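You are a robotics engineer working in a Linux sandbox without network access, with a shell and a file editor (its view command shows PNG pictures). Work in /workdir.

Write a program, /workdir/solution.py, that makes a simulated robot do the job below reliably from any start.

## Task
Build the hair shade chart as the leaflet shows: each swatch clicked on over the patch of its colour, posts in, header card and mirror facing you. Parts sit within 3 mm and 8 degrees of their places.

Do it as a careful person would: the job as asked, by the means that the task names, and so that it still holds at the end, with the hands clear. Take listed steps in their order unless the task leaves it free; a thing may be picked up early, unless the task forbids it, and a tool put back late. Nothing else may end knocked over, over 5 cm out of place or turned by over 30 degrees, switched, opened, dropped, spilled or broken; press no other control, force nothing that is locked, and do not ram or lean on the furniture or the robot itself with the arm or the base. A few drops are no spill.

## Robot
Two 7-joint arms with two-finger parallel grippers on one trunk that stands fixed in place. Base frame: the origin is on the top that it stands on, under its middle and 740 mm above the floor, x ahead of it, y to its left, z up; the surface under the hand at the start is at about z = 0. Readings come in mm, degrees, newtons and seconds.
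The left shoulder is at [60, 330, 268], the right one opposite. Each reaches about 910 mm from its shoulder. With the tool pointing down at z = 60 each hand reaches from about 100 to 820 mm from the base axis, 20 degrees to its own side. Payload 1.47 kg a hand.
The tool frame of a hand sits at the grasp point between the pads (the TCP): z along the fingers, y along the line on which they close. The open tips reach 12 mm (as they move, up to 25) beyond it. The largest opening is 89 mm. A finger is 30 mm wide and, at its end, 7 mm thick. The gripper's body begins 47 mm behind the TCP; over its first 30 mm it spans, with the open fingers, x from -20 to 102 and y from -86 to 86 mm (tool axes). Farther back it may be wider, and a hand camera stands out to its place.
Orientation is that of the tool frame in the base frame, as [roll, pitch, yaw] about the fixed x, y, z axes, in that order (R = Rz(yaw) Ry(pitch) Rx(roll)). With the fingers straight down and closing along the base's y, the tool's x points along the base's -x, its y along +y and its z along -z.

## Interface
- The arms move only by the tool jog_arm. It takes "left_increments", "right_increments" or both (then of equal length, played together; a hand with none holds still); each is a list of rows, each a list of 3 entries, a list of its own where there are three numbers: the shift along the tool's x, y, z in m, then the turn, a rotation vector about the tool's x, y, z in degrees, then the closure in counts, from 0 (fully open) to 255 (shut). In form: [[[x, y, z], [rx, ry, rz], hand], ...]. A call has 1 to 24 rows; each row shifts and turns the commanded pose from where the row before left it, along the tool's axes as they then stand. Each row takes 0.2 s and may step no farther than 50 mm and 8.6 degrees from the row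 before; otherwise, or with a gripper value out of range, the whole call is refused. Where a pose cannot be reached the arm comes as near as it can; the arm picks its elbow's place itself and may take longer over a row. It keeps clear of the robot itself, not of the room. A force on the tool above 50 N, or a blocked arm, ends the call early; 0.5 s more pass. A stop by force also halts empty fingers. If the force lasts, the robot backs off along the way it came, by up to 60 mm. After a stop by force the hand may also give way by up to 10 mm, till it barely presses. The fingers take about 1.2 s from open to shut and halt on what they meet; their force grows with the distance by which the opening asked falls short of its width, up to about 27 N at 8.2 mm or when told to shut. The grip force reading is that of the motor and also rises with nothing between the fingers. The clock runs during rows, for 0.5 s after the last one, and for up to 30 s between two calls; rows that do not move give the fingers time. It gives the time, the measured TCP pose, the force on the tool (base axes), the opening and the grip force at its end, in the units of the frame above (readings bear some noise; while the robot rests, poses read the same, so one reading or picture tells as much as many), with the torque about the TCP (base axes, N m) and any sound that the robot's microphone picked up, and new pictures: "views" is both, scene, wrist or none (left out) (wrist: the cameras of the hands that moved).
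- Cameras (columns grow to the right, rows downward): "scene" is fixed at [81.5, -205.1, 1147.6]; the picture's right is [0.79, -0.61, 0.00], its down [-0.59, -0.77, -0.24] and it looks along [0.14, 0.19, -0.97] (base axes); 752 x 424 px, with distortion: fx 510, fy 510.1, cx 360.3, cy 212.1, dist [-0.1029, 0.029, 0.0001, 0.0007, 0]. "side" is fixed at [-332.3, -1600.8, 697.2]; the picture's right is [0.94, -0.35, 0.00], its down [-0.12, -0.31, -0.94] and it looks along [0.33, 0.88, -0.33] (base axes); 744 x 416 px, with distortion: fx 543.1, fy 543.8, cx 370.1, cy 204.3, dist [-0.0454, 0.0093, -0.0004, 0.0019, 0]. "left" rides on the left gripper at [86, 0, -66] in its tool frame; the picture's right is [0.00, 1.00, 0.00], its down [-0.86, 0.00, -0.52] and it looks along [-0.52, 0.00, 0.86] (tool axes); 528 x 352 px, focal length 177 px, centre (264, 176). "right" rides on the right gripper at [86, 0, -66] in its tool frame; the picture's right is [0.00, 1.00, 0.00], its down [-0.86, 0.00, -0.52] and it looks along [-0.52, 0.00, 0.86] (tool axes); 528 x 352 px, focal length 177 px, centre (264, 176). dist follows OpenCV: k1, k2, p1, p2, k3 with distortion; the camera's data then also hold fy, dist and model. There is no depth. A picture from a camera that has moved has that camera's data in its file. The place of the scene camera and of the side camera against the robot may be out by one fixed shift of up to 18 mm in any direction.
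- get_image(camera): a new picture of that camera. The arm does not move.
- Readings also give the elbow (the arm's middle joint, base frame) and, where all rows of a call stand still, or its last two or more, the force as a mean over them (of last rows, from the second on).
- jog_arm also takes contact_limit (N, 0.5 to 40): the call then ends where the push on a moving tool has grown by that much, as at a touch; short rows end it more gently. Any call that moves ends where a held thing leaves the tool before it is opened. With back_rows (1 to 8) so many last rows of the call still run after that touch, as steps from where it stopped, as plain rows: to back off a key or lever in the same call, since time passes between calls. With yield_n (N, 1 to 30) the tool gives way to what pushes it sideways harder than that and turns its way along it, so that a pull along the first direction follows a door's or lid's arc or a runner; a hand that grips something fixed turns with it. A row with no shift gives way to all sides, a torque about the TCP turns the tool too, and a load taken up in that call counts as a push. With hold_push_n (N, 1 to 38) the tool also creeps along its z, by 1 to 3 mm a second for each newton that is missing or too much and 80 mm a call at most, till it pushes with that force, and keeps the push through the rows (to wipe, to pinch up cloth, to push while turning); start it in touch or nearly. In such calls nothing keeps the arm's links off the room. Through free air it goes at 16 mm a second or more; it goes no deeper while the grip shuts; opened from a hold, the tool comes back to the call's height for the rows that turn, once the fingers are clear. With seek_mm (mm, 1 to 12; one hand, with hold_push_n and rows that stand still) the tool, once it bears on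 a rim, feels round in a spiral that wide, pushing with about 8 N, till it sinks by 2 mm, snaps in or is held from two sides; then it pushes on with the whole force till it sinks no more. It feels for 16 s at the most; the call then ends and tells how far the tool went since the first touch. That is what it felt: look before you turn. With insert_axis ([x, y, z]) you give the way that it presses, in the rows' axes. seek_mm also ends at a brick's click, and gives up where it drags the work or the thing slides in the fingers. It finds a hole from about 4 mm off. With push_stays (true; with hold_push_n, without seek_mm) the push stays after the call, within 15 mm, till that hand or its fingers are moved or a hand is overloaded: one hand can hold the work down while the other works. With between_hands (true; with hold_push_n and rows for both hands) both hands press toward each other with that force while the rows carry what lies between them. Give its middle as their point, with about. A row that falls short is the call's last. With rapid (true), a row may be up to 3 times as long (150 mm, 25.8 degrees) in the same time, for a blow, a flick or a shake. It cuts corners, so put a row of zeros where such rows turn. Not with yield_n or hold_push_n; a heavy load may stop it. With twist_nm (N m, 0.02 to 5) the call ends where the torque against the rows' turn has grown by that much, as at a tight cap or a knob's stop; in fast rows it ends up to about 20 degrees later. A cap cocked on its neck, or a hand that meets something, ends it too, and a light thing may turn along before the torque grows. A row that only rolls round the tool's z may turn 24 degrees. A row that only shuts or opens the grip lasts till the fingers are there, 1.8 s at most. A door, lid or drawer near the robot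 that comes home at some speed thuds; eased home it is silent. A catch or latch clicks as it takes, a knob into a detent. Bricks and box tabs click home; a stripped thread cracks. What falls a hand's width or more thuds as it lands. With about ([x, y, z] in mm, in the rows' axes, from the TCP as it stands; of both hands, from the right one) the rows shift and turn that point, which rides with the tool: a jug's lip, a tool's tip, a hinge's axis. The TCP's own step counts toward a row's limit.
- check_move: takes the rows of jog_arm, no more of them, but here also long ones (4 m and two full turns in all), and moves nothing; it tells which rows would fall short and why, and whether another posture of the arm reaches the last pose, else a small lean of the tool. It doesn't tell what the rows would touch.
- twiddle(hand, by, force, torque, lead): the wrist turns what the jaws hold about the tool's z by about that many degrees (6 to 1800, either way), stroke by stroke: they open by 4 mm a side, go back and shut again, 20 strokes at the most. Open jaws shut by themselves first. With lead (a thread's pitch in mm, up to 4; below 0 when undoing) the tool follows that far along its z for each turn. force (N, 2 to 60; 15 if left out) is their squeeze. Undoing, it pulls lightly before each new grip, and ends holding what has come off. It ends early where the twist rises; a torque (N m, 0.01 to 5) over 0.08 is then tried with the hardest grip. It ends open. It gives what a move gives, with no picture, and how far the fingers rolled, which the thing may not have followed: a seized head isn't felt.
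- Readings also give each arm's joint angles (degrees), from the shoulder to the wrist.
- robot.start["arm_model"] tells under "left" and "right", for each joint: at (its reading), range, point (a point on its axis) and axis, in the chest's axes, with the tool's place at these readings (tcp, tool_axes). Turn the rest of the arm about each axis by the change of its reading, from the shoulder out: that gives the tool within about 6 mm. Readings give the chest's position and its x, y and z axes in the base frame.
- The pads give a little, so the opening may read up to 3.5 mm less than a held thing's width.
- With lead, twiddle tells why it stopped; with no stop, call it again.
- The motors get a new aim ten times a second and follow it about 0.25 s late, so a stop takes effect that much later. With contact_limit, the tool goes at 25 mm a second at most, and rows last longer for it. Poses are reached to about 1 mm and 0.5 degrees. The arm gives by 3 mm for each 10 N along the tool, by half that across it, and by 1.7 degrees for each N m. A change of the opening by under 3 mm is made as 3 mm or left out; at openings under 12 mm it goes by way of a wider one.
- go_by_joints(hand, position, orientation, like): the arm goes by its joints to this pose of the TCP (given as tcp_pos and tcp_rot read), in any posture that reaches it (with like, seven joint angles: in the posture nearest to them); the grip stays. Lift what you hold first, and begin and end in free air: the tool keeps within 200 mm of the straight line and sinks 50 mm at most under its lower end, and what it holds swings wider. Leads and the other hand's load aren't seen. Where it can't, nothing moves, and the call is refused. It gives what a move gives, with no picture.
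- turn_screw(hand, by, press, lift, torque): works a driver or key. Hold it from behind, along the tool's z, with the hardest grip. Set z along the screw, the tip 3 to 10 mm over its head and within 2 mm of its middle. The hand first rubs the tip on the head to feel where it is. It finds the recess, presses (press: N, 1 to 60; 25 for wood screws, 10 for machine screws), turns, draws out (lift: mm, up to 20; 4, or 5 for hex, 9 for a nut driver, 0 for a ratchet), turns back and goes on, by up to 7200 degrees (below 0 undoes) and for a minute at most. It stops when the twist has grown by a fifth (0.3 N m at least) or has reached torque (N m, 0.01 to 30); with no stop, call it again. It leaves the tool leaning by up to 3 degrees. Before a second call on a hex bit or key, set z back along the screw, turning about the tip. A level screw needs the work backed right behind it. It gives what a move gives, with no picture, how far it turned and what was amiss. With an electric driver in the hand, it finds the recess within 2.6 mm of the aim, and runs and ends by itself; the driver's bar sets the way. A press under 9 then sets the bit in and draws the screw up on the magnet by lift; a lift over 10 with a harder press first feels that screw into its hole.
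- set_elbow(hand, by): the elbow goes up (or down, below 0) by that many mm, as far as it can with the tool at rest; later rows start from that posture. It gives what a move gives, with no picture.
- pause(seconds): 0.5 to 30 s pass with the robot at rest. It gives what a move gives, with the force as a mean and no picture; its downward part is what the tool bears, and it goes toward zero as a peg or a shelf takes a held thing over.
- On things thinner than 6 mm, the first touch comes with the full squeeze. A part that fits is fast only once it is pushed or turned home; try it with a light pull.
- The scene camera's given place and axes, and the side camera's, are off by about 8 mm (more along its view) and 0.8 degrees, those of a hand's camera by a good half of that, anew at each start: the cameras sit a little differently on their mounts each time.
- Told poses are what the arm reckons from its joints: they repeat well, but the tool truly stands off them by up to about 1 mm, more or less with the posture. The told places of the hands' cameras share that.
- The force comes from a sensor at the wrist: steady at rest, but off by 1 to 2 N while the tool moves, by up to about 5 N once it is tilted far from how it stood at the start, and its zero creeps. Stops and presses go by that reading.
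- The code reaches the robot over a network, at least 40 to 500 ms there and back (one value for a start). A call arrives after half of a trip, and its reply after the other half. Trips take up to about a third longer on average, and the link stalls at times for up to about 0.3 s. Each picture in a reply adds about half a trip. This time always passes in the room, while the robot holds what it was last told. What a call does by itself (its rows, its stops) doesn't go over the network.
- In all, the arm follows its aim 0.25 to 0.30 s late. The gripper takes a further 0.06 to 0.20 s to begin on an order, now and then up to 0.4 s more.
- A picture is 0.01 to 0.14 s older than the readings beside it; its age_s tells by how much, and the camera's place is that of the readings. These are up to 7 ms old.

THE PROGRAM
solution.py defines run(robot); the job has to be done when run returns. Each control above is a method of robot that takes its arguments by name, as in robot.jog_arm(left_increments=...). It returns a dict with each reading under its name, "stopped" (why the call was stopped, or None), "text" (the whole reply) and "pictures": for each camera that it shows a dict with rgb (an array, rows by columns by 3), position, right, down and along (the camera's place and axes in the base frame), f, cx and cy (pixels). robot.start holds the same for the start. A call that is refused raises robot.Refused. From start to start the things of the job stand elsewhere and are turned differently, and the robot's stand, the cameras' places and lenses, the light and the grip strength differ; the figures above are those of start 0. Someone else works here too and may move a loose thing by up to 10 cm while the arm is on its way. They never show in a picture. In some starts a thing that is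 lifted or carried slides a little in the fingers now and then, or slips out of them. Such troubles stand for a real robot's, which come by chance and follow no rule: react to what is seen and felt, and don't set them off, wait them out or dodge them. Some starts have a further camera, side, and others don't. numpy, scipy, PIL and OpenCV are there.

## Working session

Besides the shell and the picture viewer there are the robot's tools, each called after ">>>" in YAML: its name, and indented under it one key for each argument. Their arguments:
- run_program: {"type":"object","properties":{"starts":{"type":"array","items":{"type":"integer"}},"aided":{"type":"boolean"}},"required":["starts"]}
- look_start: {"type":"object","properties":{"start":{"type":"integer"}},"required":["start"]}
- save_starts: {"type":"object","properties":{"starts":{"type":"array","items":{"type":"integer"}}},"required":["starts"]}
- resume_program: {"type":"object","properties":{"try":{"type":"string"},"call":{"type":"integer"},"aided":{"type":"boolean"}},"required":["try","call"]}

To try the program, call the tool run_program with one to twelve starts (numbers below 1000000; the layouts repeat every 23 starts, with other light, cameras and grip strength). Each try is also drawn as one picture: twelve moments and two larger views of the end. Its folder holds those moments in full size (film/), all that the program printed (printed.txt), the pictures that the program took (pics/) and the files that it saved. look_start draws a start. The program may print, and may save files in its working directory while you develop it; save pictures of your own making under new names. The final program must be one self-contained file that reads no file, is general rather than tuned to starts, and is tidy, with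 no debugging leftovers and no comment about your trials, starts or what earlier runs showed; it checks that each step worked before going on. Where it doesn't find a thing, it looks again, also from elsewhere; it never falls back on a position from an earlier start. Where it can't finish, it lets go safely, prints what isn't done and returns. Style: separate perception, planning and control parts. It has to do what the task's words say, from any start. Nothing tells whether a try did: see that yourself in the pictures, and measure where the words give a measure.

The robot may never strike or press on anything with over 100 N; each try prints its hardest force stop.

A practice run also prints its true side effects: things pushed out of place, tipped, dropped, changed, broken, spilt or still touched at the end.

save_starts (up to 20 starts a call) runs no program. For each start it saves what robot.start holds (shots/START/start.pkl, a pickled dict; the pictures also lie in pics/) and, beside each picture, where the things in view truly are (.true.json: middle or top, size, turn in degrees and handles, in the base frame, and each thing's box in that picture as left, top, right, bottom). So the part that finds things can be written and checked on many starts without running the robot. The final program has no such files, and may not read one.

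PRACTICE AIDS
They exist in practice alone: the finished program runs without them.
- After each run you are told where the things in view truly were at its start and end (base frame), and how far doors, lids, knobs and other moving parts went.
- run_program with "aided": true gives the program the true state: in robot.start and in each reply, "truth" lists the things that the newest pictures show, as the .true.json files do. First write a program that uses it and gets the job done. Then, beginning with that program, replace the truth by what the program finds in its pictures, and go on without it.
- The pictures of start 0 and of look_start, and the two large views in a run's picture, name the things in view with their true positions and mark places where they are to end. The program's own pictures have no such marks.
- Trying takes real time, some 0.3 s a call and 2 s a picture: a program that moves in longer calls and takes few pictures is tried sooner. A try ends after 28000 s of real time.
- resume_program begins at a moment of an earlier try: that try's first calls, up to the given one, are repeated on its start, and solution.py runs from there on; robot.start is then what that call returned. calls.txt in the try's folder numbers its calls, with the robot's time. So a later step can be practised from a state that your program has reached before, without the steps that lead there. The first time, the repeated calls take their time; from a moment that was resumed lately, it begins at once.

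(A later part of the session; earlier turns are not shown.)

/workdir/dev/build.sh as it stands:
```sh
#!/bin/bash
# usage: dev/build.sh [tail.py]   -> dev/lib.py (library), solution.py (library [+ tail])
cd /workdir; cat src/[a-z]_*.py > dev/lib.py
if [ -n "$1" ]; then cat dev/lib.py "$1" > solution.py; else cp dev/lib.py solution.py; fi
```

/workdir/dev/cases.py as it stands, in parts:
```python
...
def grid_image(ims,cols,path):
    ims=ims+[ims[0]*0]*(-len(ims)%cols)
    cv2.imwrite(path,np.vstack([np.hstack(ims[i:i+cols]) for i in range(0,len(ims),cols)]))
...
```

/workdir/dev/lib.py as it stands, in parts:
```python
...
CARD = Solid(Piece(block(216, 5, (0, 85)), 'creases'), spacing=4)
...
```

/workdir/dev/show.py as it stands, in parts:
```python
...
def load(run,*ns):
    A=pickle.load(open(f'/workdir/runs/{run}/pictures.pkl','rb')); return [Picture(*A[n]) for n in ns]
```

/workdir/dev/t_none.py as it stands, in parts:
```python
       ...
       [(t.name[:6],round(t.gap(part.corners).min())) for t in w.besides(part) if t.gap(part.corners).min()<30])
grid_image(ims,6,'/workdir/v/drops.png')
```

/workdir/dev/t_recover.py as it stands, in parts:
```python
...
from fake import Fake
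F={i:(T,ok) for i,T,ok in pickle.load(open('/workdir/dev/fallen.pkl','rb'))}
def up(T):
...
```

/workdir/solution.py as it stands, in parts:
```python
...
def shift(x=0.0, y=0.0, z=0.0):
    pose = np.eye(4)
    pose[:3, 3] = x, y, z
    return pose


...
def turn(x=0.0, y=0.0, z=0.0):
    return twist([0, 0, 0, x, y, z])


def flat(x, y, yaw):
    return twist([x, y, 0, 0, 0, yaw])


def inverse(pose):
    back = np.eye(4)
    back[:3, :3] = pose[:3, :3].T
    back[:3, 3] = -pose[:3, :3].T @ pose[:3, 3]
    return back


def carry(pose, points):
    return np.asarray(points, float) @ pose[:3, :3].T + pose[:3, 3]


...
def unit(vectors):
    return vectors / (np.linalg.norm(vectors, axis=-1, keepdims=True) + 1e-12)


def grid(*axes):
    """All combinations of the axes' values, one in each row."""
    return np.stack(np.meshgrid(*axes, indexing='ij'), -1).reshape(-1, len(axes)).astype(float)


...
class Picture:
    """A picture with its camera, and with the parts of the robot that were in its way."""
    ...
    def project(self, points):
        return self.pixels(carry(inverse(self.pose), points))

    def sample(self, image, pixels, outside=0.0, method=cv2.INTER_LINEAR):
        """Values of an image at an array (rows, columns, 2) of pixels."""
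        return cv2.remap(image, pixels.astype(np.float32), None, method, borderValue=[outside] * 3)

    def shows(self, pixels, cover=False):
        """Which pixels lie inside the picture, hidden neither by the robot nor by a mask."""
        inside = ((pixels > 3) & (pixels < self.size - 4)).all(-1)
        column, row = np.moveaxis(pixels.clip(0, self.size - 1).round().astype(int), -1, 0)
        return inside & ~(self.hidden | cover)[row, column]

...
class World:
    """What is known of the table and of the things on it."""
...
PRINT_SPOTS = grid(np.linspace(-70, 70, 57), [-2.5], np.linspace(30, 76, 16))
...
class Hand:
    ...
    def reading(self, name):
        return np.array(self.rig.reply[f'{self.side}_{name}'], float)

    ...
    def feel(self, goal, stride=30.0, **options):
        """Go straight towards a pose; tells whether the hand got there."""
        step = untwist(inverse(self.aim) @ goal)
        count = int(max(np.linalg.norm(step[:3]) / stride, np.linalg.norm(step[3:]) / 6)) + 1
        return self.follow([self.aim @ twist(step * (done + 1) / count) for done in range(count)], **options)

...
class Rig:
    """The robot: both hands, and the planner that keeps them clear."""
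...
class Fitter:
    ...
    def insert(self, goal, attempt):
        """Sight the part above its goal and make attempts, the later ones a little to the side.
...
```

>>> run_program:
  starts: [100,101,102,103,104,105,106,107,108,109,110,111]

```text
start 100: the program ran to its end; ended at 567 s after 282 calls; force stops 0; side effects: none; picture: runs/025_start100/film.png
truly, at the start (base frame, mm): grooved post middle [158.0, -15.0, 52.0], turned 43.0 degrees; grooved post middle [95.0, -94.0, 52.0], turned -135.0 degrees; header card middle [465.0, 410.0, 47.0], turned -90.0 degrees; small mirror middle [483.0, -120.0, 47.0], turned 165.0 degrees; black hair swatch middle [465.0, -235.0, 9.0], turned 13.0 degrees; brown hair swatch middle [397.0, 327.0, 9.0], turned 148.0 degrees; gold hair swatch middle [645.0, -253.0, 9.0], turned -126.0 degrees; silver hair swatch middle [233.0, 385.0, 9.0], turned 35.0 degrees; purple hair swatch middle [360.0, -220.0, 9.0], turned 169.0 degrees; red hair swatch middle [356.0, 414.0, 9.0], turned -64.0 degrees; orange hair swatch middle [605.0, 323.0, 9.0], turned 75.0 degrees; pink hair swatch middle [211.0, -337.0, 9.0], turned 85.0 degrees; leaflet middle [651.0, 35.0, 133.0], turned -92.0 degrees
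truly, at the end (base frame, mm): grooved post middle [437.0, 203.0, 58.0], turned 90.0 degrees; grooved post middle [438.0, -22.0, 58.0], turned 90.0 degrees; header card middle [437.0, 90.0, 84.0], turned -90.0 degrees; small mirror middle [316.0, -23.0, 53.0], turned -90.0 degrees; black hair swatch middle [350.0, 190.0, 27.0], turned -90.0 degrees; brown hair swatch middle [350.0, 136.0, 27.0], turned -90.0 degrees; gold hair swatch middle [350.0, 82.0, 27.0], turned -90.0 degrees; silver hair swatch middle [350.0, 28.0, 27.0], turned -90.0 degrees; purple hair swatch middle [258.0, 190.0, 27.0], turned -90.0 degrees; red hair swatch middle [258.0, 136.0, 27.0], turned -90.0 degrees; orange hair swatch middle [259.0, 82.0, 27.0], turned -90.0 degrees; pink hair swatch middle [258.0, 28.0, 27.0], turned -90.0 degrees; leaflet middle [651.0, 35.0, 133.0], turned -92.0 degrees
The chart is built.

start 101: the program ran to its end; ended at 731 s after 315 calls; force stops 0; side effects: none; picture: runs/025_start101/film.png
truly, at the start (base frame, mm): grooved post middle [217.0, -306.0, 52.0], turned -143.0 degrees; grooved post middle [480.0, -218.0, 52.0], turned -173.0 degrees; header card middle [415.0, 460.0, 47.0], turned -90.0 degrees; small mirror middle [380.0, -314.0, 47.0], turned -38.0 degrees; black hair swatch middle [116.0, 109.0, 9.0], turned 169.0 degrees; brown hair swatch middle [294.0, 405.0, 9.0], turned -29.0 degrees; gold hair swatch middle [270.0, -77.0, 9.0], turned -66.0 degrees; silver hair swatch middle [182.0, 488.0, 9.0], turned -153.0 degrees; purple hair swatch middle [333.0, -151.0, 9.0], turned 97.0 degrees; red hair swatch middle [202.0, 319.0, 9.0], turned -142.0 degrees; orange hair swatch middle [331.0, 574.0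, 9.0], turned 155.0 degrees; pink hair swatch middle [121.0, -154.0, 9.0], turned 6.0 degrees; sealed tint gloves carton middle [630.0, -400.0, 45.0], turned -82.0 degrees; leaflet middle [582.0, 37.0, 133.0], turned -97.0 degrees; sealed cotton pads carton middle [630.0, -680.0, 45.0], turned -89.0 degrees
truly, at the end (base frame, mm): grooved post middle [387.0, 28.0, 58.0], turned 90.0 degrees; grooved post middle [387.0, 253.0, 58.0], turned -90.0 degrees; header card middle [387.0, 140.0, 84.0], turned -90.0 degrees; small mirror middle [265.0, 27.0, 53.0], turned -90.0 degrees; black hair swatch middle [300.0, 240.0, 27.0], turned -90.0 degrees; brown hair swatch middle [300.0, 186.0, 27.0], turned -90.0 degrees; gold hair swatch middle [300.0, 132.0, 27.0], turned -90.0 degrees; silver hair swatch middle [300.0, 78.0, 27.0], turned -89.0 degrees; purple hair swatch middle [208.0, 240.0, 27.0], turned -90.0 degrees; red hair swatch middle [208.0, 186.0, 27.0], turned -90.0 degrees; orange hair swatch middle [208.0, 132.0, 27.0], turned -90.0 degrees; pink hair swatch middle [208.0, 78.0, 27.0], turned -91.0 degrees; leaflet middle [582.0, 37.0, 133.0], turned -97.0 degrees
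The chart is built.

start 102: the program ran to its end; ended at 757 s after 332 calls; force stops 0; side effects: none; picture: runs/025_start102/film.png
truly, at the start (base frame, mm): grooved post middle [452.0, -371.0, 52.0], turned -144.0 degrees; grooved post middle [258.0, -303.0, 52.0], turned 36.0 degrees; header card middle [465.0, 360.0, 47.0], turned -90.0 degrees; small mirror middle [434.0, -268.0, 47.0], turned -144.0 degrees; black hair swatch middle [150.0, -142.0, 9.0], turned -13.0 degrees; brown hair swatch middle [373.0, 298.0, 9.0], turned 63.0 degrees; gold hair swatch middle [69.0, -224.0, 9.0], turned -27.0 degrees; silver hair swatch middle [275.0, 216.0, 9.0], turned -110.0 degrees; purple hair swatch middle [264.0, -400.0, 9.0], turned -10.0 degrees; red hair swatch middle [376.0, 422.0, 9.0], turned -12.0 degrees; orange hair swatch middle [431.0, 445.0, 9.0], turned 7.0 degrees; pink hair swatch middle [502.0, -82.0, 9.0], turned -174.0 degrees; sealed tint gloves carton middle [680.0, -500.0, 45.0], turned -82.0 degrees; leaflet middle [657.0, 54.0, 133.0], turned -89.0 degrees
truly, at the end (base frame, mm): grooved post middle [438.0, -72.0, 58.0], turned 90.0 degrees; grooved post middle [437.0, 152.0, 58.0], turned -90.0 degrees; header card middle [437.0, 40.0, 84.0], turned -90.0 degrees; small mirror middle [316.0, -74.0, 53.0], turned -90.0 degrees; black hair swatch middle [350.0, 140.0, 27.0], turned -90.0 degrees; brown hair swatch middle [350.0, 86.0, 27.0], turned -90.0 degrees; gold hair swatch middle [350.0, 32.0, 27.0], turned -90.0 degrees; silver hair swatch middle [351.0, -22.0, 27.0], turned -89.0 degrees; purple hair swatch middle [258.0, 140.0, 27.0], turned -90.0 degrees; red hair swatch middle [258.0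, 86.0, 27.0], turned -90.0 degrees; orange hair swatch middle [259.0, 32.0, 27.0], turned -91.0 degrees; pink hair swatch middle [258.0, -22.0, 27.0], turned -90.0 degrees; leaflet middle [657.0, 54.0, 133.0], turned -89.0 degrees
The chart is built.

start 103: the program ran to its end; ended at 605 s after 299 calls; force stops 0; side effects: none; picture: runs/025_start103/film.png
truly, at the start (base frame, mm): grooved post middle [168.0, -6.0, 52.0], turned 134.0 degrees; grooved post middle [472.0, 11.0, 52.0], turned -27.0 degrees; header card middle [465.0, 510.0, 47.0], turned -90.0 degrees; small mirror middle [543.0, -89.0, 47.0], turned -39.0 degrees; black hair swatch middle [174.0, -191.0, 9.0], turned -166.0 degrees; brown hair swatch middle [86.0, 458.0, 9.0], turned 171.0 degrees; gold hair swatch middle [134.0, 109.0, 9.0], turned 138.0 degrees; silver hair swatch middle [278.0, 500.0, 9.0], turned -122.0 degrees; purple hair swatch middle [432.0, -185.0, 9.0], turned -106.0 degrees; red hair swatch middle [89.0, 589.0, 9.0], turned -79.0 degrees; orange hair swatch middle [361.0, 584.0, 9.0], turned -174.0 degrees; pink hair swatch middle [267.0, -22.0, 9.0], turned 35.0 degrees; leaflet middle [615.0, 225.0, 133.0], turned -92.0 degrees
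truly, at the end (base frame, mm): grooved post middle [437.0, 78.0, 58.0], turned -90.0 degrees; grooved post middle [438.0, 302.0, 58.0], turned 89.0 degrees; header card middle [437.0, 190.0, 84.0], turned -90.0 degrees; small mirror middle [315.0, 76.0, 53.0], turned -90.0 degrees; black hair swatch middle [350.0, 290.0, 27.0], turned -90.0 degrees; brown hair swatch middle [350.0, 236.0, 27.0], turned -90.0 degrees; gold hair swatch middle [351.0, 182.0, 27.0], turned -90.0 degrees; silver hair swatch middle [350.0, 128.0, 27.0], turned -90.0 degrees; purple hair swatch middle [258.0, 290.0, 27.0], turned -90.0 degrees; red hair swatch middle [258.0, 236.0, 27.0], turned -90.0 degrees; orange hair swatch middle [259.0, 182.0, 27.0], turned -90.0 degrees; pink hair swatch middle [258.0, 128.0, 27.0], turned -90.0 degrees; leaflet middle [615.0, 225.0, 133.0], turned -92.0 degrees
The chart is built.

start 104: the program ran to its end; ended at 1270 s after 523 calls; force stops 0; side effects: none; picture: runs/025_start104/film.png
truly, at the start (base frame, mm): grooved post middle [381.0, -136.0, 52.0], turned -80.0 degrees; grooved post middle [346.0, -276.0, 52.0], turned 27.0 degrees; header card middle [415.0, 460.0, 47.0], turned -90.0 degrees; small mirror middle [243.0, -230.0, 47.0], turned 134.0 degrees; black hair swatch middle [20.0, -117.0, 9.0], turned 22.0 degrees; brown hair swatch middle [227.0, 390.0, 9.0], turned 133.0 degrees; gold hair swatch middle [300.0, -100.0, 9.0], turned -179.0 degrees; silver hair swatch middle [32.0, 434.0, 9.0], turned -20.0 degrees; purple hair swatch middle [437.0, -270.0, 9.0], turned -49.0 degrees; red hair swatch middle [206.0, 593.0, 9.0], turned 68.0 degrees; orange hair swatch middle [32.0, 214.0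, 9.0], turned 120.0 degrees; pink hair swatch middle [327.0, -387.0, 9.0], turned -77.0 degrees; leaflet middle [592.0, 164.0, 133.0], turned -84.0 degrees; sealed tint gloves carton middle [630.0, -400.0, 45.0], turned -82.0 degrees
truly, at the end (base frame, mm): grooved post middle [387.0, 253.0, 58.0], turned -90.0 degrees; grooved post middle [387.0, 28.0, 58.0], turned -90.0 degrees; header card middle [387.0, 140.0, 84.0], turned -90.0 degrees; small mirror middle [265.0, 26.0, 53.0], turned -89.0 degrees; black hair swatch middle [300.0, 240.0, 27.0], turned -89.0 degrees; brown hair swatch middle [133.0, 419.0, 9.0], turned 159.0 degrees; gold hair swatch middle [300.0, 132.0, 27.0], turned -90.0 degrees; silver hair swatch middle [6.0, 494.0, 9.0], turned -22.0 degrees; purple hair swatch middle [208.0, 240.0, 27.0], turned -90.0 degrees; red hair swatch middle [208.0, 186.0, 27.0], turned -90.0 degrees; orange hair swatch middle [208.0, 132.0, 27.0], turned -90.0 degrees; pink hair swatch middle [208.0, 78.0, 27.0], turned -90.0 degrees; leaflet middle [592.0, 164.0, 133.0], turned -84.0 degrees
Trouble: no hand can bring the swatch for patch 2 to its place.
Trouble: the swatch for patch 4 is lost.
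Trouble: no hand can bring the swatch for patch 2 to its place.
Trouble: the swatch for patch 4 is lost.
Not fitted: swatch for patch 2, swatch for patch 4.

start 105: the program ran to its end; ended at 657 s after 314 calls; force stops 0; side effects: none; picture: runs/025_start105/film.png
truly, at the start (base frame, mm): grooved post middle [381.0, -255.0, 52.0], turned 40.0 degrees; grooved post middle [164.0, -337.0, 52.0], turned -141.0 degrees; header card middle [465.0, 410.0, 47.0], turned -90.0 degrees; small mirror middle [531.0, -269.0, 47.0], turned 170.0 degrees; black hair swatch middle [255.0, -235.0, 9.0], turned -159.0 degrees; brown hair swatch middle [318.0, 324.0, 9.0], turned -26.0 degrees; gold hair swatch middle [143.0, 36.0, 9.0], turned -149.0 degrees; silver hair swatch middle [94.0, 430.0, 9.0], turned -5.0 degrees; purple hair swatch middle [337.0, -127.0, 9.0], turned 79.0 degrees; red hair swatch middle [273.0, 539.0, 9.0], turned -101.0 degrees; orange hair swatch middle [98.0, 167.0, 9.0], turned -74.0 degrees; pink hair swatch middle [389.0, -345.0, 9.0], turned -13.0 degrees; leaflet middle [652.0, 8.0, 133.0], turned -87.0 degrees; sealed tint gloves carton middle [680.0, -450.0, 45.0], turned -82.0 degrees
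truly, at the end (base frame, mm): grooved post middle [437.0, 203.0, 58.0], turned -90.0 degrees; grooved post middle [437.0, -22.0, 58.0], turned 90.0 degrees; header card middle [437.0, 89.0, 84.0], turned -90.0 degrees; small mirror middle [315.0, -23.0, 53.0], turned -90.0 degrees; black hair swatch middle [350.0, 190.0, 27.0], turned -90.0 degrees; brown hair swatch middle [350.0, 136.0, 27.0], turned -90.0 degrees; gold hair swatch middle [350.0, 82.0, 27.0], turned -90.0 degrees; silver hair swatch middle [350.0, 28.0, 27.0], turned -91.0 degrees; purple hair swatch middle [258.0, 190.0, 27.0], turned -90.0 degrees; red hair swatch middle [258.0, 136.0, 27.0], turned -91.0 degrees; orange hair swatch middle [258.0, 82.0, 27.0], turned -90.0 degrees; pink hair swatch middle [258.0, 28.0, 27.0], turned -90.0 degrees; leaflet middle [652.0, 8.0, 133.0], turned -87.0 degrees
The chart is built.

start 106: the program ran to its end; ended at 544 s after 283 calls; force stops 0; side effects: none; picture: runs/025_start106/film.png
truly, at the start (base frame, mm): grooved post middle [479.0, -119.0, 52.0], turned -180.0 degrees; grooved post middle [438.0, -173.0, 52.0], turned 16.0 degrees; header card middle [465.0, 410.0, 47.0], turned -90.0 degrees; small mirror middle [390.0, -345.0, 47.0], turned 117.0 degrees; black hair swatch middle [328.0, -123.0, 9.0], turned -60.0 degrees; brown hair swatch middle [120.0, 150.0, 9.0], turned 9.0 degrees; gold hair swatch middle [348.0, -444.0, 9.0], turned 27.0 degrees; silver hair swatch middle [283.0, 492.0, 9.0], turned -82.0 degrees; purple hair swatch middle [146.0, -84.0, 9.0], turned -7.0 degrees; red hair swatch middle [154.0, 248.0, 9.0], turned -136.0 degrees; orange hair swatch middle [311.0, 415.0, 9.0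], turned -29.0 degrees; pink hair swatch middle [378.0, -245.0, 9.0], turned -77.0 degrees; leaflet middle [641.0, 26.0, 133.0], turned -83.0 degrees; sealed tint gloves carton middle [680.0, -450.0, 45.0], turned -82.0 degrees; sealed cotton pads carton middle [680.0, -730.0, 45.0], turned -89.0 degrees
truly, at the end (base frame, mm): grooved post middle [437.0, 203.0, 58.0], turned -90.0 degrees; grooved post middle [437.0, -22.0, 58.0], turned 90.0 degrees; header card middle [437.0, 90.0, 84.0], turned 90.0 degrees; small mirror middle [315.0, -23.0, 53.0], turned -90.0 degrees; black hair swatch middle [350.0, 190.0, 27.0], turned -90.0 degrees; brown hair swatch middle [350.0, 136.0, 27.0], turned -90.0 degrees; gold hair swatch middle [350.0, 82.0, 27.0], turned -90.0 degrees; silver hair swatch middle [350.0, 28.0, 27.0], turned -90.0 degrees; purple hair swatch middle [258.0, 190.0, 27.0], turned -90.0 degrees; red hair swatch middle [258.0, 136.0, 27.0], turned -90.0 degrees; orange hair swatch middle [258.0, 82.0, 27.0], turned -90.0 degrees; pink hair swatch middle [258.0, 28.0, 27.0], turned -90.0 degrees; leaflet middle [641.0, 26.0, 133.0], turned -83.0 degrees
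The chart is built.

start 107: the program ran to its end; ended at 584 s after 299 calls; force stops 0; side effects: none; picture: runs/025_start107/film.png
truly, at the start (base frame, mm): grooved post middle [297.0, -165.0, 52.0], turned -39.0 degrees; grooved post middle [457.0, -98.0, 52.0], turned 63.0 degrees; header card middle [465.0, 410.0, 47.0], turned -90.0 degrees; small mirror middle [150.0, -55.0, 47.0], turned 176.0 degrees; black hair swatch middle [152.0, 90.0, 9.0], turned -28.0 degrees; brown hair swatch middle [596.0, 414.0, 9.0], turned 160.0 degrees; gold hair swatch middle [461.0, -219.0, 9.0], turned -178.0 degrees; silver hair swatch middle [403.0, 394.0, 9.0], turned -13.0 degrees; purple hair swatch middle [591.0, -175.0, 9.0], turned 47.0 degrees; red hair swatch middle [210.0, 319.0, 9.0], turned -15.0 degrees; orange hair swatch middle [506.0, 127.0, 9.0], turned -8.0 degrees; pink hair swatch middle [432.0, -319.0, 9.0], turned -74.0 degrees; leaflet middle [652.0, 102.0, 133.0], turned -92.0 degrees; sealed tint gloves carton middle [680.0, -450.0, 45.0], turned -82.0 degrees
truly, at the end (base frame, mm): grooved post middle [437.0, -22.0, 58.0], turned 90.0 degrees; grooved post middle [437.0, 202.0, 58.0], turned -90.0 degrees; header card middle [437.0, 89.0, 84.0], turned -90.0 degrees; small mirror middle [316.0, -24.0, 53.0], turned -90.0 degrees; black hair swatch middle [350.0, 190.0, 27.0], turned -90.0 degrees; brown hair swatch middle [350.0, 137.0, 27.0], turned -91.0 degrees; gold hair swatch middle [350.0, 82.0, 27.0], turned -90.0 degrees; silver hair swatch middle [350.0, 28.0, 27.0], turned -90.0 degrees; purple hair swatch middle [258.0, 190.0, 27.0], turned -90.0 degrees; red hair swatch middle [258.0,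 136.0, 27.0], turned -90.0 degrees; orange hair swatch middle [258.0, 82.0, 27.0], turned -90.0 degrees; pink hair swatch middle [258.0, 28.0, 27.0], turned -90.0 degrees; leaflet middle [652.0, 102.0, 133.0], turned -92.0 degrees
The chart is built.

start 108: the program ran to its end; ended at 866 s after 416 calls; force stops 1, the hardest at 50 N; side effects: none; picture: runs/025_start108/film.png
truly, at the start (base frame, mm): grooved post middle [358.0, -185.0, 52.0], turned -48.0 degrees; grooved post middle [326.0, -479.0, 52.0], turned -11.0 degrees; header card middle [465.0, 310.0, 47.0], turned -90.0 degrees; small mirror middle [385.0, -400.0, 47.0], turned -41.0 degrees; black hair swatch middle [503.0, -392.0, 9.0], turned 143.0 degrees; brown hair swatch middle [342.0, 211.0, 9.0], turned -46.0 degrees; gold hair swatch middle [278.0, -242.0, 9.0], turned 146.0 degrees; silver hair swatch middle [367.0, 309.0, 9.0], turned -30.0 degrees; purple hair swatch middle [536.0, -535.0, 9.0], turned 55.0 degrees; red hair swatch middle [258.0, 459.0, 9.0], turned 137.0 degrees; orange hair swatch middle [246.0, 199.0, 9.0], turned 102.0 degrees; pink hair swatch middle [130.0, -90.0, 9.0], turned -118.0 degrees; leaflet middle [596.0, -66.0, 133.0], turned -94.0 degrees
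truly, at the end (base frame, mm): grooved post middle [437.0, 102.0, 58.0], turned -90.0 degrees; grooved post middle [437.0, -122.0, 58.0], turned 90.0 degrees; header card middle [437.0, -11.0, 84.0], turned -90.0 degrees; small mirror middle [316.0, -123.0, 53.0], turned -90.0 degrees; black hair swatch middle [350.0, 91.0, 27.0], turned -91.0 degrees; brown hair swatch middle [350.0, 36.0, 27.0], turned -90.0 degrees; gold hair swatch middle [351.0, -18.0, 27.0], turned -90.0 degrees; silver hair swatch middle [351.0, -72.0, 27.0], turned -90.0 degrees; purple hair swatch middle [258.0, 91.0, 28.0], turned -92.0 degrees; red hair swatch middle [258.0, 36.0, 27.0], turned -89.0 degrees; orange hair swatch middle [259.0, -18.0, 27.0], turned -90.0 degrees; pink hair swatch middle [259.0, -72.0, 27.0], turned -90.0 degrees; leaflet middle [596.0, -66.0, 133.0], turned -94.0 degrees
The chart is built.

start 109: the program ran to its end; ended at 642 s after 300 calls; force stops 0; side effects: none; picture: runs/025_start109/film.png
truly, at the start (base frame, mm): grooved post middle [215.0, -436.0, 52.0], turned 5.0 degrees; grooved post middle [458.0, -463.0, 52.0], turned -31.0 degrees; header card middle [465.0, 310.0, 47.0], turned -90.0 degrees; small mirror middle [174.0, -183.0, 47.0], turned 142.0 degrees; black hair swatch middle [66.0, -178.0, 9.0], turned 130.0 degrees; brown hair swatch middle [390.0, 192.0, 9.0], turned 146.0 degrees; gold hair swatch middle [311.0, -256.0, 9.0], turned -171.0 degrees; silver hair swatch middle [307.0, 307.0, 9.0], turned -29.0 degrees; purple hair swatch middle [167.0, -307.0, 9.0], turned 104.0 degrees; red hair swatch middle [558.0, 374.0, 9.0], turned -96.0 degrees; orange hair swatch middle [603.0, 266.0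, 9.0], turned -119.0 degrees; pink hair swatch middle [300.0, -378.0, 9.0], turned -35.0 degrees; leaflet middle [627.0, -40.0, 133.0], turned -81.0 degrees
truly, at the end (base frame, mm): grooved post middle [437.0, 102.0, 58.0], turned 90.0 degrees; grooved post middle [437.0, -122.0, 58.0], turned 90.0 degrees; header card middle [437.0, -10.0, 84.0], turned -90.0 degrees; small mirror middle [315.0, -123.0, 53.0], turned -90.0 degrees; black hair swatch middle [350.0, 90.0, 27.0], turned -89.0 degrees; brown hair swatch middle [350.0, 36.0, 27.0], turned -90.0 degrees; gold hair swatch middle [351.0, -18.0, 27.0], turned -90.0 degrees; silver hair swatch middle [351.0, -72.0, 27.0], turned -90.0 degrees; purple hair swatch middle [258.0, 90.0, 27.0], turned -90.0 degrees; red hair swatch middle [258.0, 36.0, 27.0], turned -90.0 degrees; orange hair swatch middle [259.0, -18.0, 27.0], turned -90.0 degrees; pink hair swatch middle [259.0, -72.0, 27.0], turned -90.0 degrees; leaflet middle [627.0, -40.0, 133.0], turned -81.0 degrees
The chart is built.

start 110: the program ran to its end; ended at 578 s after 265 calls; force stops 0; side effects: none; picture: runs/025_start110/film.png
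truly, at the start (base frame, mm): grooved post middle [496.0, -107.0, 52.0], turned -108.0 degrees; grooved post middle [250.0, -235.0, 52.0], turned 179.0 degrees; header card middle [465.0, 410.0, 47.0], turned -90.0 degrees; small mirror middle [176.0, -365.0, 47.0], turned 83.0 degrees; black hair swatch middle [158.0, -24.0, 9.0], turned 31.0 degrees; brown hair swatch middle [541.0, 395.0, 9.0], turned -139.0 degrees; gold hair swatch middle [317.0, -151.0, 9.0], turned -64.0 degrees; silver hair swatch middle [233.0, 300.0, 9.0], turned 176.0 degrees; purple hair swatch middle [473.0, -224.0, 9.0], turned -116.0 degrees; red hair swatch middle [548.0, 534.0, 9.0], turned 78.0 degrees; orange hair swatch middle [362.0, 495.0, 9.0], turned 145.0 degrees; pink hair swatch middle [401.0, -311.0, 9.0], turned 75.0 degrees; leaflet middle [651.0, -30.0, 133.0], turned -93.0 degrees
truly, at the end (base frame, mm): grooved post middle [437.0, 203.0, 58.0], turned 90.0 degrees; grooved post middle [437.0, -22.0, 58.0], turned 90.0 degrees; header card middle [437.0, 89.0, 84.0], turned -90.0 degrees; small mirror middle [315.0, -23.0, 53.0], turned -90.0 degrees; black hair swatch middle [350.0, 190.0, 27.0], turned -90.0 degrees; brown hair swatch middle [350.0, 136.0, 27.0], turned -90.0 degrees; gold hair swatch middle [350.0, 82.0, 27.0], turned -90.0 degrees; silver hair swatch middle [350.0, 28.0, 27.0], turned -89.0 degrees; purple hair swatch middle [258.0, 190.0, 27.0], turned -90.0 degrees; red hair swatch middle [258.0, 136.0, 27.0], turned -90.0 degrees; orange hair swatch middle [258.0, 82.0, 27.0], turned -90.0 degrees; pink hair swatch middle [258.0, 28.0, 27.0], turned -90.0 degrees; leaflet middle [651.0, -30.0, 133.0], turned -93.0 degrees
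The chart is built.

start 111: the program ran to its end; ended at 869 s after 397 calls; force stops 0; side effects: none; picture: runs/025_start111/film.png
truly, at the start (base frame, mm): grooved post middle [196.0, -427.0, 52.0], turned -42.0 degrees; grooved post middle [503.0, -158.0, 52.0], turned 0.0 degrees; header card middle [465.0, 310.0, 47.0], turned -90.0 degrees; small mirror middle [354.0, -494.0, 47.0], turned -90.0 degrees; black hair swatch middle [63.0, -176.0, 9.0], turned -115.0 degrees; brown hair swatch middle [630.0, 249.0, 9.0], turned 178.0 degrees; gold hair swatch middle [286.0, -223.0, 9.0], turned -31.0 degrees; silver hair swatch middle [335.0, 210.0, 9.0], turned 2.0 degrees; purple hair swatch middle [579.0, -384.0, 9.0], turned -16.0 degrees; red hair swatch middle [391.0, 366.0, 9.0], turned -142.0 degrees; orange hair swatch middle [134.0, 120.0, 9.0], turned -67.0 degrees; pink hair swatch middle [365.0, -294.0, 9.0], turned 38.0 degrees; leaflet middle [648.0, -51.0, 133.0], turned -91.0 degrees; sealed tint gloves carton middle [680.0, -550.0, 45.0], turned -82.0 degrees
truly, at the end (base frame, mm): grooved post middle [437.0, -121.0, 58.0], turned 90.0 degrees; grooved post middle [437.0, 102.0, 58.0], turned 90.0 degrees; header card middle [437.0, -10.0, 84.0], turned -90.0 degrees; small mirror middle [316.0, -124.0, 53.0], turned -90.0 degrees; black hair swatch middle [350.0, 90.0, 27.0], turned -90.0 degrees; brown hair swatch middle [350.0, 36.0, 27.0], turned -90.0 degrees; gold hair swatch middle [350.0, -18.0, 27.0], turned -90.0 degrees; silver hair swatch middle [351.0, -72.0, 27.0], turned -90.0 degrees; purple hair swatch middle [258.0, 90.0, 27.0], turned -90.0 degrees; red hair swatch middle [258.0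, 36.0, 27.0], turned -90.0 degrees; orange hair swatch middle [258.0, -18.0, 27.0], turned -90.0 degrees; pink hair swatch middle [259.0, -72.0, 27.0], turned -89.0 degrees; leaflet middle [648.0, -51.0, 133.0], turned -91.0 degrees
The chart is built.
```

```bash
cd /workdir && cat > dev/story.sh <<'EOF'
#!/bin/bash
# the unusual events of a run
for d in "$@"; do echo "== $d"; grep -n "PLAN\|STRAY\|DEV\|TROUBLE\|SEARCH\|REFUSED\|stopped\|CARD\|SITS.*False\|INSPECT.*False\|limit at\|Error" $d/log.txt | grep -v "SEARCH \[\]\|slipped out" | sed 's/swatch for patch/sw/; s/ F \[.*\] w / w /; s/cost \([0-9.]*\) = [^>]*->/c\1 ->/' | cut -c1-${W:-150} | awk '/PLAN/ && !/DRAG|NONE/ && / 0\. *\] h[-0-9.]* t0.0 (left|right).* (18\.|6\.) *\] h/ {next} {print}'; done
EOF
chmod +x dev/story.sh; dev/story.sh runs/025_start104 runs/025_start106 runs/025_start108 runs/025_start111
```

```text
== runs/025_start104
37:CARD [413.4 462.3   4.2] h-89.9 t0.8
68:CARD [413.2 462.2   4.1] h-90.0 t1.1
87:PLAN sw 1 [ 11.  -94.8   0. ] h22.1 t0.0 left grip 26 lean 14 14  c2.6 -> [108.7 -70.8   0.1] h22.1 t0.0
110:PLAN sw 1 [108.7 -70.8   0.1] h22.1 t0.0 left grip 26 lean 0 0  c6.6 -> [325.2 240.6  18. ] h-89.9 t0.0
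139:PLAN sw 2 [209.6 374.3   0. ] h133.9 t0.0 left grip 26 lean 28 28  c11.5 -> [280.3 369.5   0. ] h133.9 t0.0
147:TROUBLE the fingers did not close on the sw 2
152:SEARCH ['sw 2']
165:STRAY sw 2 [124.8 395.4   0. ] h159.2 t0.0 [0.0, 0.0, 1.0] 0.87 
166:PLAN sw 2 [124.8 395.4   0. ] h159.2 t0.0 NONE
167:TROUBLE no hand can bring the sw 2 to its place
189:PLAN sw 4 [ 39.1 459.5   0. ] h-19.7 t0.0 left grip 0 lean 40 40 DRAG c14.3 -> [  8.4 533.4   0. ] h-19.7 t0.0
199:SEARCH ['sw 4']
211:STRAY sw 4 [ 13.7 516.9   0. ] h-22.2 t0.0 [0.0, 0.0, 1.0] 0.64 
221:STRAY sw 4 [ 13.7 516.9   0. ] h-22.0 t0.0 [0.0, 0.0, 1.0] 0.67 
257:STRAY sw 4 [ 10.6 517.2   1.4] h-19.0 t10.3 [-0.18, 0.03, 0.98] 0.66 
267:STRAY sw 4 [ 13.8 517.    0. ] h-22.1 t0.0 [0.0, 0.0, 1.0] 0.64 
268:TROUBLE the sw 4 is lost
438:PLAN header card [413.2 462.2   4.1] h-90.0 t1.1 left grip 5 lean 1 0  c0.9 -> [387.3 140.7  41.5] h-89.9 t0.0
534:PLAN sw 2 [124.8 395.4   0. ] h159.2 t0.0 left grip 0 lean 40 40 DRAG c18.8 -> [155.4 469.3   0. ] h159.2 t0.0
544:SEARCH ['sw 2']
555:STRAY sw 2 [ 20.1 517.3   6.5] h-24.3 t8.6 [-0.13, 0.08, 0.99] 0.82 
565:STRAY sw 2 [124.9 395.5   0. ] h159.1 t0.0 [0.0, 0.0, 1.0] 0.57 
598:STRAY sw 2 [120.  401.1   2. ] h154.6 t7.5 [0.13, 0.01, 0.99] 0.68 
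609:STRAY sw 2 [125.5 394.9   0. ] h159.0 t0.0 [0.0, 0.0, 1.0] 0.72 
610:PLAN sw 2 [125.5 394.9   0. ] h159.0 t0.0 left grip 0 lean 40 40 DRAG c18.8 -> [156.1 468.8   0. ] h159.0 t0.0
620:SEARCH ['sw 2']
631:STRAY sw 2 [126.6 395.7   5. ] h159.9 t1.4 [-0.01, 0.02, 1.0] 0.69 
641:STRAY sw 2 [126.1 395.6   4. ] h159.5 t1.9 [0.02, 0.02, 1.0] 0.66 
669:STRAY sw 2 [124.8 398.4  -0.9] h158.6 t6.8 [0.12, -0.03, 0.99] 0.68 
680:STRAY sw 2 [125.6 394.5   0. ] h159.4 t0.0 [0.0, 0.0, 1.0] 0.72 
681:PLAN sw 2 [125.6 394.5   0. ] h159.4 t0.0 left grip 0 lean 40 40 DRAG c18.8 -> [156.2 468.4   0. ] h159.4 t0.0
691:SEARCH ['sw 2']
702:STRAY sw 2 [125.2 397.9   0. ] h158.8 t0.0 [0.0, 0.0, 1.0] 0.75 
712:STRAY sw 2 [126.3 396.2   4.2] h159.8 t2.7 [0.03, 0.03, 1.0] 0.7 
713:PLAN sw 2 [126.3 396.2   4.2] h159.8 t2.7 NONE
714:TROUBLE no hand can bring the sw 2 to its place
715:TROUBLE the sw 4 is lost
== runs/025_start106
19:TROUBLE there is no clear way for the right arm
36:CARD [469.7 408.5   4.1] h89.9 t3.0
315:PLAN header card [469.7 408.5   4.1] h89.9 t3.0 left grip 5 lean 2 0  c1.0 -> [436.7  89.8  41.5] h-90.0 t0.0
== runs/025_start108
47:CARD [459.9 308.9   4.2] h-90.0 t3.4
131:  #103 209s go l [370.9 -33.  101.9] w 0.0   stopped (left hand): the held thing left the tool; the commanded pose  
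132:TROUBLE the left arm was stopped on its way
137:SEARCH ['sw 3']
150:STRAY sw 3 [357.9 -39.8  17.9] h-95.5 t0.7 [-0.01, -0.0, 1.0] 0.86 
160:STRAY sw 3 [358.1 -39.8  17.9] h-96.2 t0.6 [-0.01, 0.01, 1.0] 0.89 
161:PLAN sw 3 [358.1 -39.8  17.9] h-96.2 t0.6 right grip 26 lean 15 14  c14.6 -> [151.4   4.1   0.1] h-141.2 t0.0
170:  #128 270s go r [332.6 -28.6  99.9] w 0.0  [-32.  -2.   3.   3. -10. -17. -62.] stopped (right hand): the held thing left the tool; the commanded
171:TROUBLE the right arm was stopped on its way
176:SEARCH ['sw 3']
187:STRAY sw 3 [365.3 -36.8  21.9] h-71.4 t18.4 [-0.32, 0.01, 0.95] 0.91 
197:STRAY sw 3 [365.4 -37.   22. ] h-71.6 t17.9 [-0.31, 0.0, 0.95] 0.9 
198:PLAN sw 3 [365.4 -37.   22. ] h-71.6 t17.9 left grip 26 lean 17 0  c10.2 -> [ 309.3 -239.     0.1] h-71.6 t0.0
213:SEARCH ['sw 3']
226:STRAY sw 3 [ 308.5 -240.5    0. ] h-71.7 t0.0 [0.0, 0.0, 1.0] 0.84 
291:  #212 472s jo r [288.7  84.5  60.7] w 34.9   row 3: the force on the tool passed its limit at 50 N (the readings ar {'heard': 'pop', 'stops so fa
365:REFUSED it found no way there; nothing moved [ 358.  -185.9  147.5] (array([  9.8, -40. ,   0. ,  90. ,   0.2,  99.9,  -0.2]), array([  25.8,  -20
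382:SEARCH ['post']
393:STRAY post [436.6 102.6  16.5] h91.8 t0.6 [0.01, 0.01, 1.0] 0.74 
405:STRAY post [438.  100.2  12.6] h91.2 t1.2 [-0.02, -0.01, 1.0] 0.71 
406:PLAN post [438.  100.2  12.6] h91.2 t1.2 left grip 20 lean 1 0  c3.8 -> [586.  233.2   0. ] h136.2 t0.0
420:SEARCH ['post']
432:STRAY post [585.6 231.4   0. ] h134.5 t0.0 [0.0, 0.0, 1.0] 0.86 
494:PLAN header card [459.9 308.9   4.2] h-90.0 t3.4 left grip 5 lean 3 0  c1.0 -> [437.1 -10.7  41.5] h-90.0 t0.0
== runs/025_start111
32:CARD [468.6 308.2   3.8] h-90.1 t3.0
68:TROUBLE the fingers did not close on the sw 1
73:SEARCH ['sw 1']
102:STRAY sw 1 [ 110.2 -139.4    0. ] h-112.7 t0.0 [0.0, 0.0, 1.0] 0.68 
116:STRAY sw 1 [ 111.  -139.5    0. ] h-112.4 t0.0 [0.0, 0.0, 1.0] 0.78 
172:  #133 307s go l [374.7 -19.7  98.1] w 0.0   stopped (left hand): the held thing left the tool; the commanded pose  
173:TROUBLE the left arm was stopped on its way
178:SEARCH ['sw 3']
189:STRAY sw 3 [382.5 -49.8  18.3] h-103.3 t2.2 [-0.01, 0.04, 1.0] 0.81 
199:STRAY sw 3 [381.9 -50.   17.9] h-103.8 t0.5 [-0.0, 0.01, 1.0] 0.8 
200:PLAN sw 3 [381.9 -50.   17.9] h-103.8 t0.5 right grip 26 lean 0 0  c18.4 -> [ 454.4 -253.2    0.1] h-148.8 t0.0
215:SEARCH ['sw 3']
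226:STRAY sw 3 [ 454.3 -253.     0. ] h-148.5 t0.0 [0.0, 0.0, 1.0] 0.91 
418:  #300 688s go l [ 421.7 -166.3  143. ] w 0.0  [  3.   3.  -3.  -2.   3.  -8. -14.] stopped (left hand): the held thing left the tool; the command
419:TROUBLE the left arm was stopped on its way
424:SEARCH ['post']
438:STRAY post [ 415.5 -209.6    0. ] h-127.0 t0.0 [0.0, 0.0, 1.0] 0.89 
468:PLAN header card [468.6 308.2   3.8] h-90.1 t3.0 left grip 5 lean 3 0  c1.0 -> [437.  -10.1  41.5] h-90.0 t0.0
```

```bash
cd /workdir && sed -n '272,298p;370,383p' runs/025_start108/log.txt | cut -c1-250; echo; sed -n '534,544p' runs/025_start104/log.txt | cut -c1-200; grep -n "parts\|clutter\|calib" runs/025_start104/log.txt | cut -c1-600
```

```text
  #196 423s jo r [ 60.2 -76.2 629.6] F [-0.2 -0.2 -0.3] T [0.05, -0.01, -0.02] w 41.1    
  #197 426s go l [446.6 398.9 395.2] F [-0.3  0.1  0.1] T [0.0, -0.03, -0.01] w 34.3    
  #198 429s go r [440.7 -84.5 427.9] F [ 0.   0.2 -0.3] T [-0.03, 0.02, -0.01] w 41.1    
  #199 431s go r [ 516.7 -520.3  147.5] F [-0.2 -0.3 -0.1] T [0.04, -0.02, -0.01] w 41.1    
  #200 picture 54 right [ 588.1 -567.8  211.5]
     fit [0.1 0.3 0.  0.  0.  0.1] 0.94
  #201 433s jo r [ 515.7 -522.1  147.6] F [-0.5  0.   0.1] T [-0.01, -0.06, -0.01] w 41.1    
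  #202 439s jo r [ 516.  -521.9   28.6] F [-0.3 -0.2  0.2] T [0.02, -0.03, 0.0] w 41.1 {'contact_limit': 5.0}   
  #203 440s jo r [ 515.8 -521.9   28.3] F [-0.3 -0.5 -0.2] T [0.07, -0.03, 0.0] w 26.0    
  #204 442s jo r [ 515.5 -522.4   81. ] F [-0.6  0.  -0.2] T [0.01, -0.07, -0.01] w 26.0    
  #205 444s go r [ 429.8 -195.3  395.9] F [ 0.   0.2 -0.3] T [-0.03, 0.02, -0.01] w 26.0    
  #206 446s go r [282.7  89.7  98.3] F [-0.2  0.3 -0.3] T [-0.05, -0.01, 0.0] w 26.0    
  #207 picture 55 right [197.1  85.3 162.1]
   board offset [-0.4  0.4 -0.3 -0.   0.1 -0. ]
   in hand 1 [-0.1 -0.5  0.   0.  -0.  -0.3] 0.8 
  #208 449s jo r [282.8  89.3  56.3] F [-0.1 -0.5  0.1] T [0.07, 0.01, 0.0] w 26.0 {'contact_limit': 5.0}   
  #209 467s jo r [283.2  89.3  47.4] F [-11.7   9.7   6.8] T [0.2, 0.27, -0.12] w 26.0 {'hold_push_n': 24, 'seek_mm': 4}   {'the right ': [0.1, -0.8, 0.0]}
  #210 469s jo r [283.3  89.6  45.6] F [-15.8   2.7  23.3] T [0.0, 0.34, -0.07] w 26.0 {'hold_push_n': 24}   {'heard': 'snap'}
  #211 471s jo r [283.2  89.7  45.6] F [-0.5 -0.1 -0.2] T [0.02, -0.06, -0.01] w 34.3    
  #212 472s jo r [288.7  84.5  60.7] F [2.2 1.8 1.1] T [0.1, -0.06, -0.06] w 34.9   row 3: the force on the tool passed its limit at 50 N (the readings ar {'heard': 'pop', 'stops so far': '1, the hardest at 50 N'}
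  #213 picture 56 right [203.4  78.7 124.5]
   board offset [-0.5  0.2 -0.2  0.   0.1 -0. ]
     fit [ 0.2  0.1  0.1  0.1  0.5 -0.5] 0.79
SITS swatch for patch 5 True
PLAN swatch for patch 6 [241.9 440.4   0. ] h136.8 t0.0 left grip 26 lean 28 28  cost 6.4 = g5.4 p0.0 q0.4 -> [283.1  35.3  18. ] h-90.0 t0.0
  #214 475s jo l [446.9 398.5 395.1] F [-0.2  0.1 -0.1] T [0.0, -0.02, -0.01] w 41.7    {'stops so far': '1, the hardest at 50 N'}
  #215 477s go l [246.9 445.7 144.5] F [ 0.5 -0.4  0. ] T [0.05, 0.08, -0.05] w 41.7    {'stops so far': '1, the hardest at 50 N'}
     fit [ 0.5 -0.   0.   0.   0.  -0.1] 0.72
  #264 586s jo r [ 358.  -185.8  147.7] F [-0.1  0.  -0.3] T [0.0, 0.01, -0.01] w 31.6    {'stops so far': '1, the hardest at 50 N'}
  #265 590s jo r [ 357.3 -185.9   87.5] F [-0.2  0.2  0.1] T [-0.03, -0.01, -0.01] w 31.6 {'contact_limit': 5.0}   {'stops so far': '1, the hardest at 50 N'}
  #266 591s jo r [ 357.3 -185.9   87.3] F [0.  0.2 0.2] T [-0.04, 0.0, -0.01] w 16.0    {'stops so far': '1, the hardest at 50 N'}
  #267 592s jo r [ 357.2 -186.2  139.4] F [-0.2  0.  -0.6] T [0.0, -0.01, -0.02] w 16.0    {'stops so far': '1, the hardest at 50 N'}
  #268 598s go r [437.2 101.6 145.2] F [-0.4 -0.3  0.3] T [0.04, -0.04, -0.02] w 13.9    {'stops so far': '1, the hardest at 50 N'}
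  #269 599s jo r [437.3 101.4 145.2] F [-0.3 -0.1  0.1] T [0.01, -0.02, -0.02] w 0.0   row 1: the held thing left the tool; the commanded pose is now the mea {'stops so far': '1, the hardest at 50 N'}
TROUBLE the post slipped out
TROUBLE the post slipped out
TROUBLE the post slipped out
  #270 600s jo r [437.3 101.4 145.2] F [-0.4 -0.2  0. ] T [0.02, -0.05, -0.02] w 24.0    {'stops so far': '1, the hardest at 50 N'}
  #271 601s jo r [436.8 100.6 204.4] F [-0.2 -0.1 -0.7] T [0.01, -0.01, -0.01] w 24.0    {'stops so far': '1, the hardest at 50 N'}
SEARCH ['post']
  #272 603s jo r [437.2 101.1 204.9] F [-0.2  0.2 -0.1] T [-0.04, 0.0, -0.02] w 88.7    {'stops so far': '1, the hardest at 50 N'}

PLAN swatch for patch 2 [124.8 395.4   0. ] h159.2 t0.0 left grip 0 lean 40 40 DRAG cost 18.8 = g15.1 p3.4 q0.0 -> [155.4 469.3   0. ] h159.2 t0.0
  #382 894s jo l [267.  134.7 260.4] F [0.2 0.1 0.7] T [-0.02, 0.02, -0.01] w 0.0    
  #383 898s go l [138.9 432.7 140.4] F [-0.8 -1.   1. ] T [0.21, -0.15, 0.04] w 0.0    
  #384 picture 99 left [176.2 533.2 129.1]
     fit [ 1.6 -1.7  0.   0.   0.  -0.4] 0.86
  #385 899s jo l [138.4 434.9 140.2] F [-0.9 -0.9  1.3] T [0.23, -0.17, 0.05] w 0.0    
  #386 904s jo l [138.1 434.4  45.3] F [-0.9 -0.9  0.9] T [0.19, -0.15, 0.06] w 0.0 {'contact_limit': 5.0}   
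  #387 906s jo l [138.2 434.7  40.5] F [-0.7 -0.4  2.1] T [0.21, -0.17, 0.05] w 0.0 {'contact_limit': 3}  row 5: the force on the tool changed by as much as was asked; the comm 
  #388 910s jo l [170.4 506.2  31.3] F [-0.9 -1.1  1.4] T [0.26, -0.17, 0.04] w 0.0 {'hold_push_n': 5}   
  #389 912s jo l [170.1 505.8 141.1] F [-1.  -0.9  1.2] T [0.22, -0.18, 0.06] w 0.0    
SEARCH ['swatch for patch 2']
33:calib [-1.74, -5.6, 3.65, -0.24, -0.07, -0.21] [287.4 142.6   0. ] h90.0 t0.0 0.54
34:calib [-1.16, -6.27, 3.66, -0.31, -0.11, -0.29] [287.4 142.5   0. ] h-89.9 t0.0 0.91
35:calib [-1.15, -6.28, 3.66, -0.31, -0.11, -0.29] [287.4 142.5   0. ] h-89.9 t0.0 0.91
36:calib [-0.24, 3.01, -2.33, -0.2, 0.27, 0.43] [287.2 138.6   0. ] h-90.0 t0.0 0.97
38:parts [('swatch', '[ 350.6 -381.9    0. ] h-77.2 t0.0'), ('swatch', '[ 11.4 -95.    0. ] h22.2 t0.0'), ('swatch', '[ 11.4 200.6   0. ] h119.8 t0.0'), ('post', '[ 346.  -276.6    0. ] h116.6 t0.0'), ('swatch', '[ 300.1 -125.     0. ] h-179.0 t0.0'), ('swatch', '[ 455.2 -254.6    0. ] h-49.6 t0.0'), ('post', '[ 381.2 -136.8    0. ] h97.7 t0.0'), ('mirror', '[ 247.2 -226.4    0. ] h134.4 t0.0'), ('swatch', '[208.4 373.4   0. ] h133.7 t0.0')]
64:calib [-0.66, -5.21, 3.41, -0.21, -0.14, -0.26] [287.5 142.8   0. ] h90.0 t0.0 0.51
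65:calib [-0.4, -5.34, 3.52, -0.23, -0.15, -0.31] [287.6 142.6   0. ] h-89.9 t0.0 0.9
66:calib [-0.4, -5.34, 3.52, -0.23, -0.15, -0.31] [287.6 142.6   0. ] h-89.9 t0.0 0.9
67:calib [0.14, 3.45, -2.46, -0.12, 0.26, 0.39] [287.1 138.9   0. ] h-90.0 t0.0 0.97
69:parts [('swatch', '[ 11.3 -94.9   0. ] h22.2 t0.0'), ('swatch', '[ 350.6 -381.7    0. ] h-77.0 t0.0'), ('swatch', '[ 455.2 -254.4    0. ] h-49.6 t0.0'), ('swatch', '[ 300.  -124.6    0. ] h-179.1 t0.0'), ('swatch', '[ 11.  201.2   0. ] h119.4 t0.0'), ('post', '[ 346.1 -276.2    0. ] h30.3 t0.0'), ('post', '[ 381.4 -136.3    0. ] h96.6 t0.0'), ('swatch', '[209.1 373.5   0. ] h134.2 t0.0'), ('mirror', '[ 247.3 -226.     0. ] h134.5 t0.0'), ('swatch', '[183.5 606.    0. ] h65.9 t0.0'), ('swatch', '[ 38.8 459.4   0. ] h-19.6 t0.0')]
70:clutter [(array([ 570. , -477.5]), array([ 710. , -329.5]))]
85:calib [-0.33, -5.63, 3.94, -0.27, -0.14, -0.31] [287.4 142.3   0. ] h-89.8 t0.0 0.84
86:calib [0.02, 3.87, -2.92, -0.08, 0.26, 0.42] [287.2 138.8   0. ] h-90.0 t0.0 0.96
```

```bash
cd /workdir && sed -n '205,214p' runs/025_start108/calls.txt; cp solution.py /tmp/sol_025.py; cat > /tmp/tail.py <<'EOF'


def run(robot):
    np.set_printoptions(suppress=True, precision=1, linewidth=200)
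    world = World(); rig = Rig(robot, world); hand = list(rig.hands.values())[1]; hand.closure = 157
    def show(tag):
        r = rig.reply; print(tag, hand.reading('tcp_pos'), hand.reading('tcp_rot'), hand.reading('joint angles'), hand.reading('force'), hand.reading('elbow'), r.get('stopped'), r.get('heard'))
    print(hand.arm.limits.T); show('start')
    for i in range(4):
        hand.feel(shift(z=6) @ hand.aim); show(i)
    hand.feel(shift(z=75) @ hand.aim); show('up')
EOF
dev/build.sh /tmp/tail.py
cat > /tmp/t.py <<'EOF'
import sys; sys.path.insert(0,'/workdir/dev')
from cases import *
A=pickle.load(open('/workdir/runs/025_start106/pictures.pkl','rb'))
T=flat(469.7,408.5,-90)@shift(z=4); ims=[]
for i,a in enumerate(A[:16]):
    p=Picture(*a)
    for name,pose in (('front',T),('back',T@turn(z=180))):
        px=p.project(carry(pose,PRINT_SPOTS)); sh=p.shows(px); c=unit(carry(inverse(pose),p.eye)-CARD.middle)[1]
        if sh.mean()>0.7 and c<-0.25:
            v=np.ptp(np.percentile(p.sample(p.look,px[sh][None])[0,:,0],(10,90)))
            print(i,name,round(c,2),round(np.linalg.norm(p.eye-pose[:3,3])),round(v,2))
            g=grid(np.linspace(85,0,100),np.linspace(-108,108,260)); q=p.project(carry(pose,np.c_[g[:,1],np.full(len(g),-2.5),g[:,0]])).reshape(100,260,2)
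            im=p.sample(p.rgb,q)[:,:,::-1].astype(np.uint8).copy(); cv2.putText(im,f'{i} {name}',(2,12),0,.45,(0,0,255),1); ims.append(im)
grid_image(ims,4,'/workdir/v/drops.png')
EOF
python /tmp/t.py
```

```text
205 444.4 s go_by_joints
206 446.5 s go_by_joints
207 446.6 s get_image
208 449.1 s jog_arm
209 467.0 s jog_arm
210 469.2 s jog_arm
211 471.2 s jog_arm
212 472.4 s jog_arm
213 472.5 s get_image
214 474.8 s jog_arm
5 front -0.29 447 0.43
6 front -0.3 435 0.4
8 back -0.26 719 0.21
9 front -0.57 508 0.41
10 front -0.3 435 0.42
11 back -0.42 467 0.66
```

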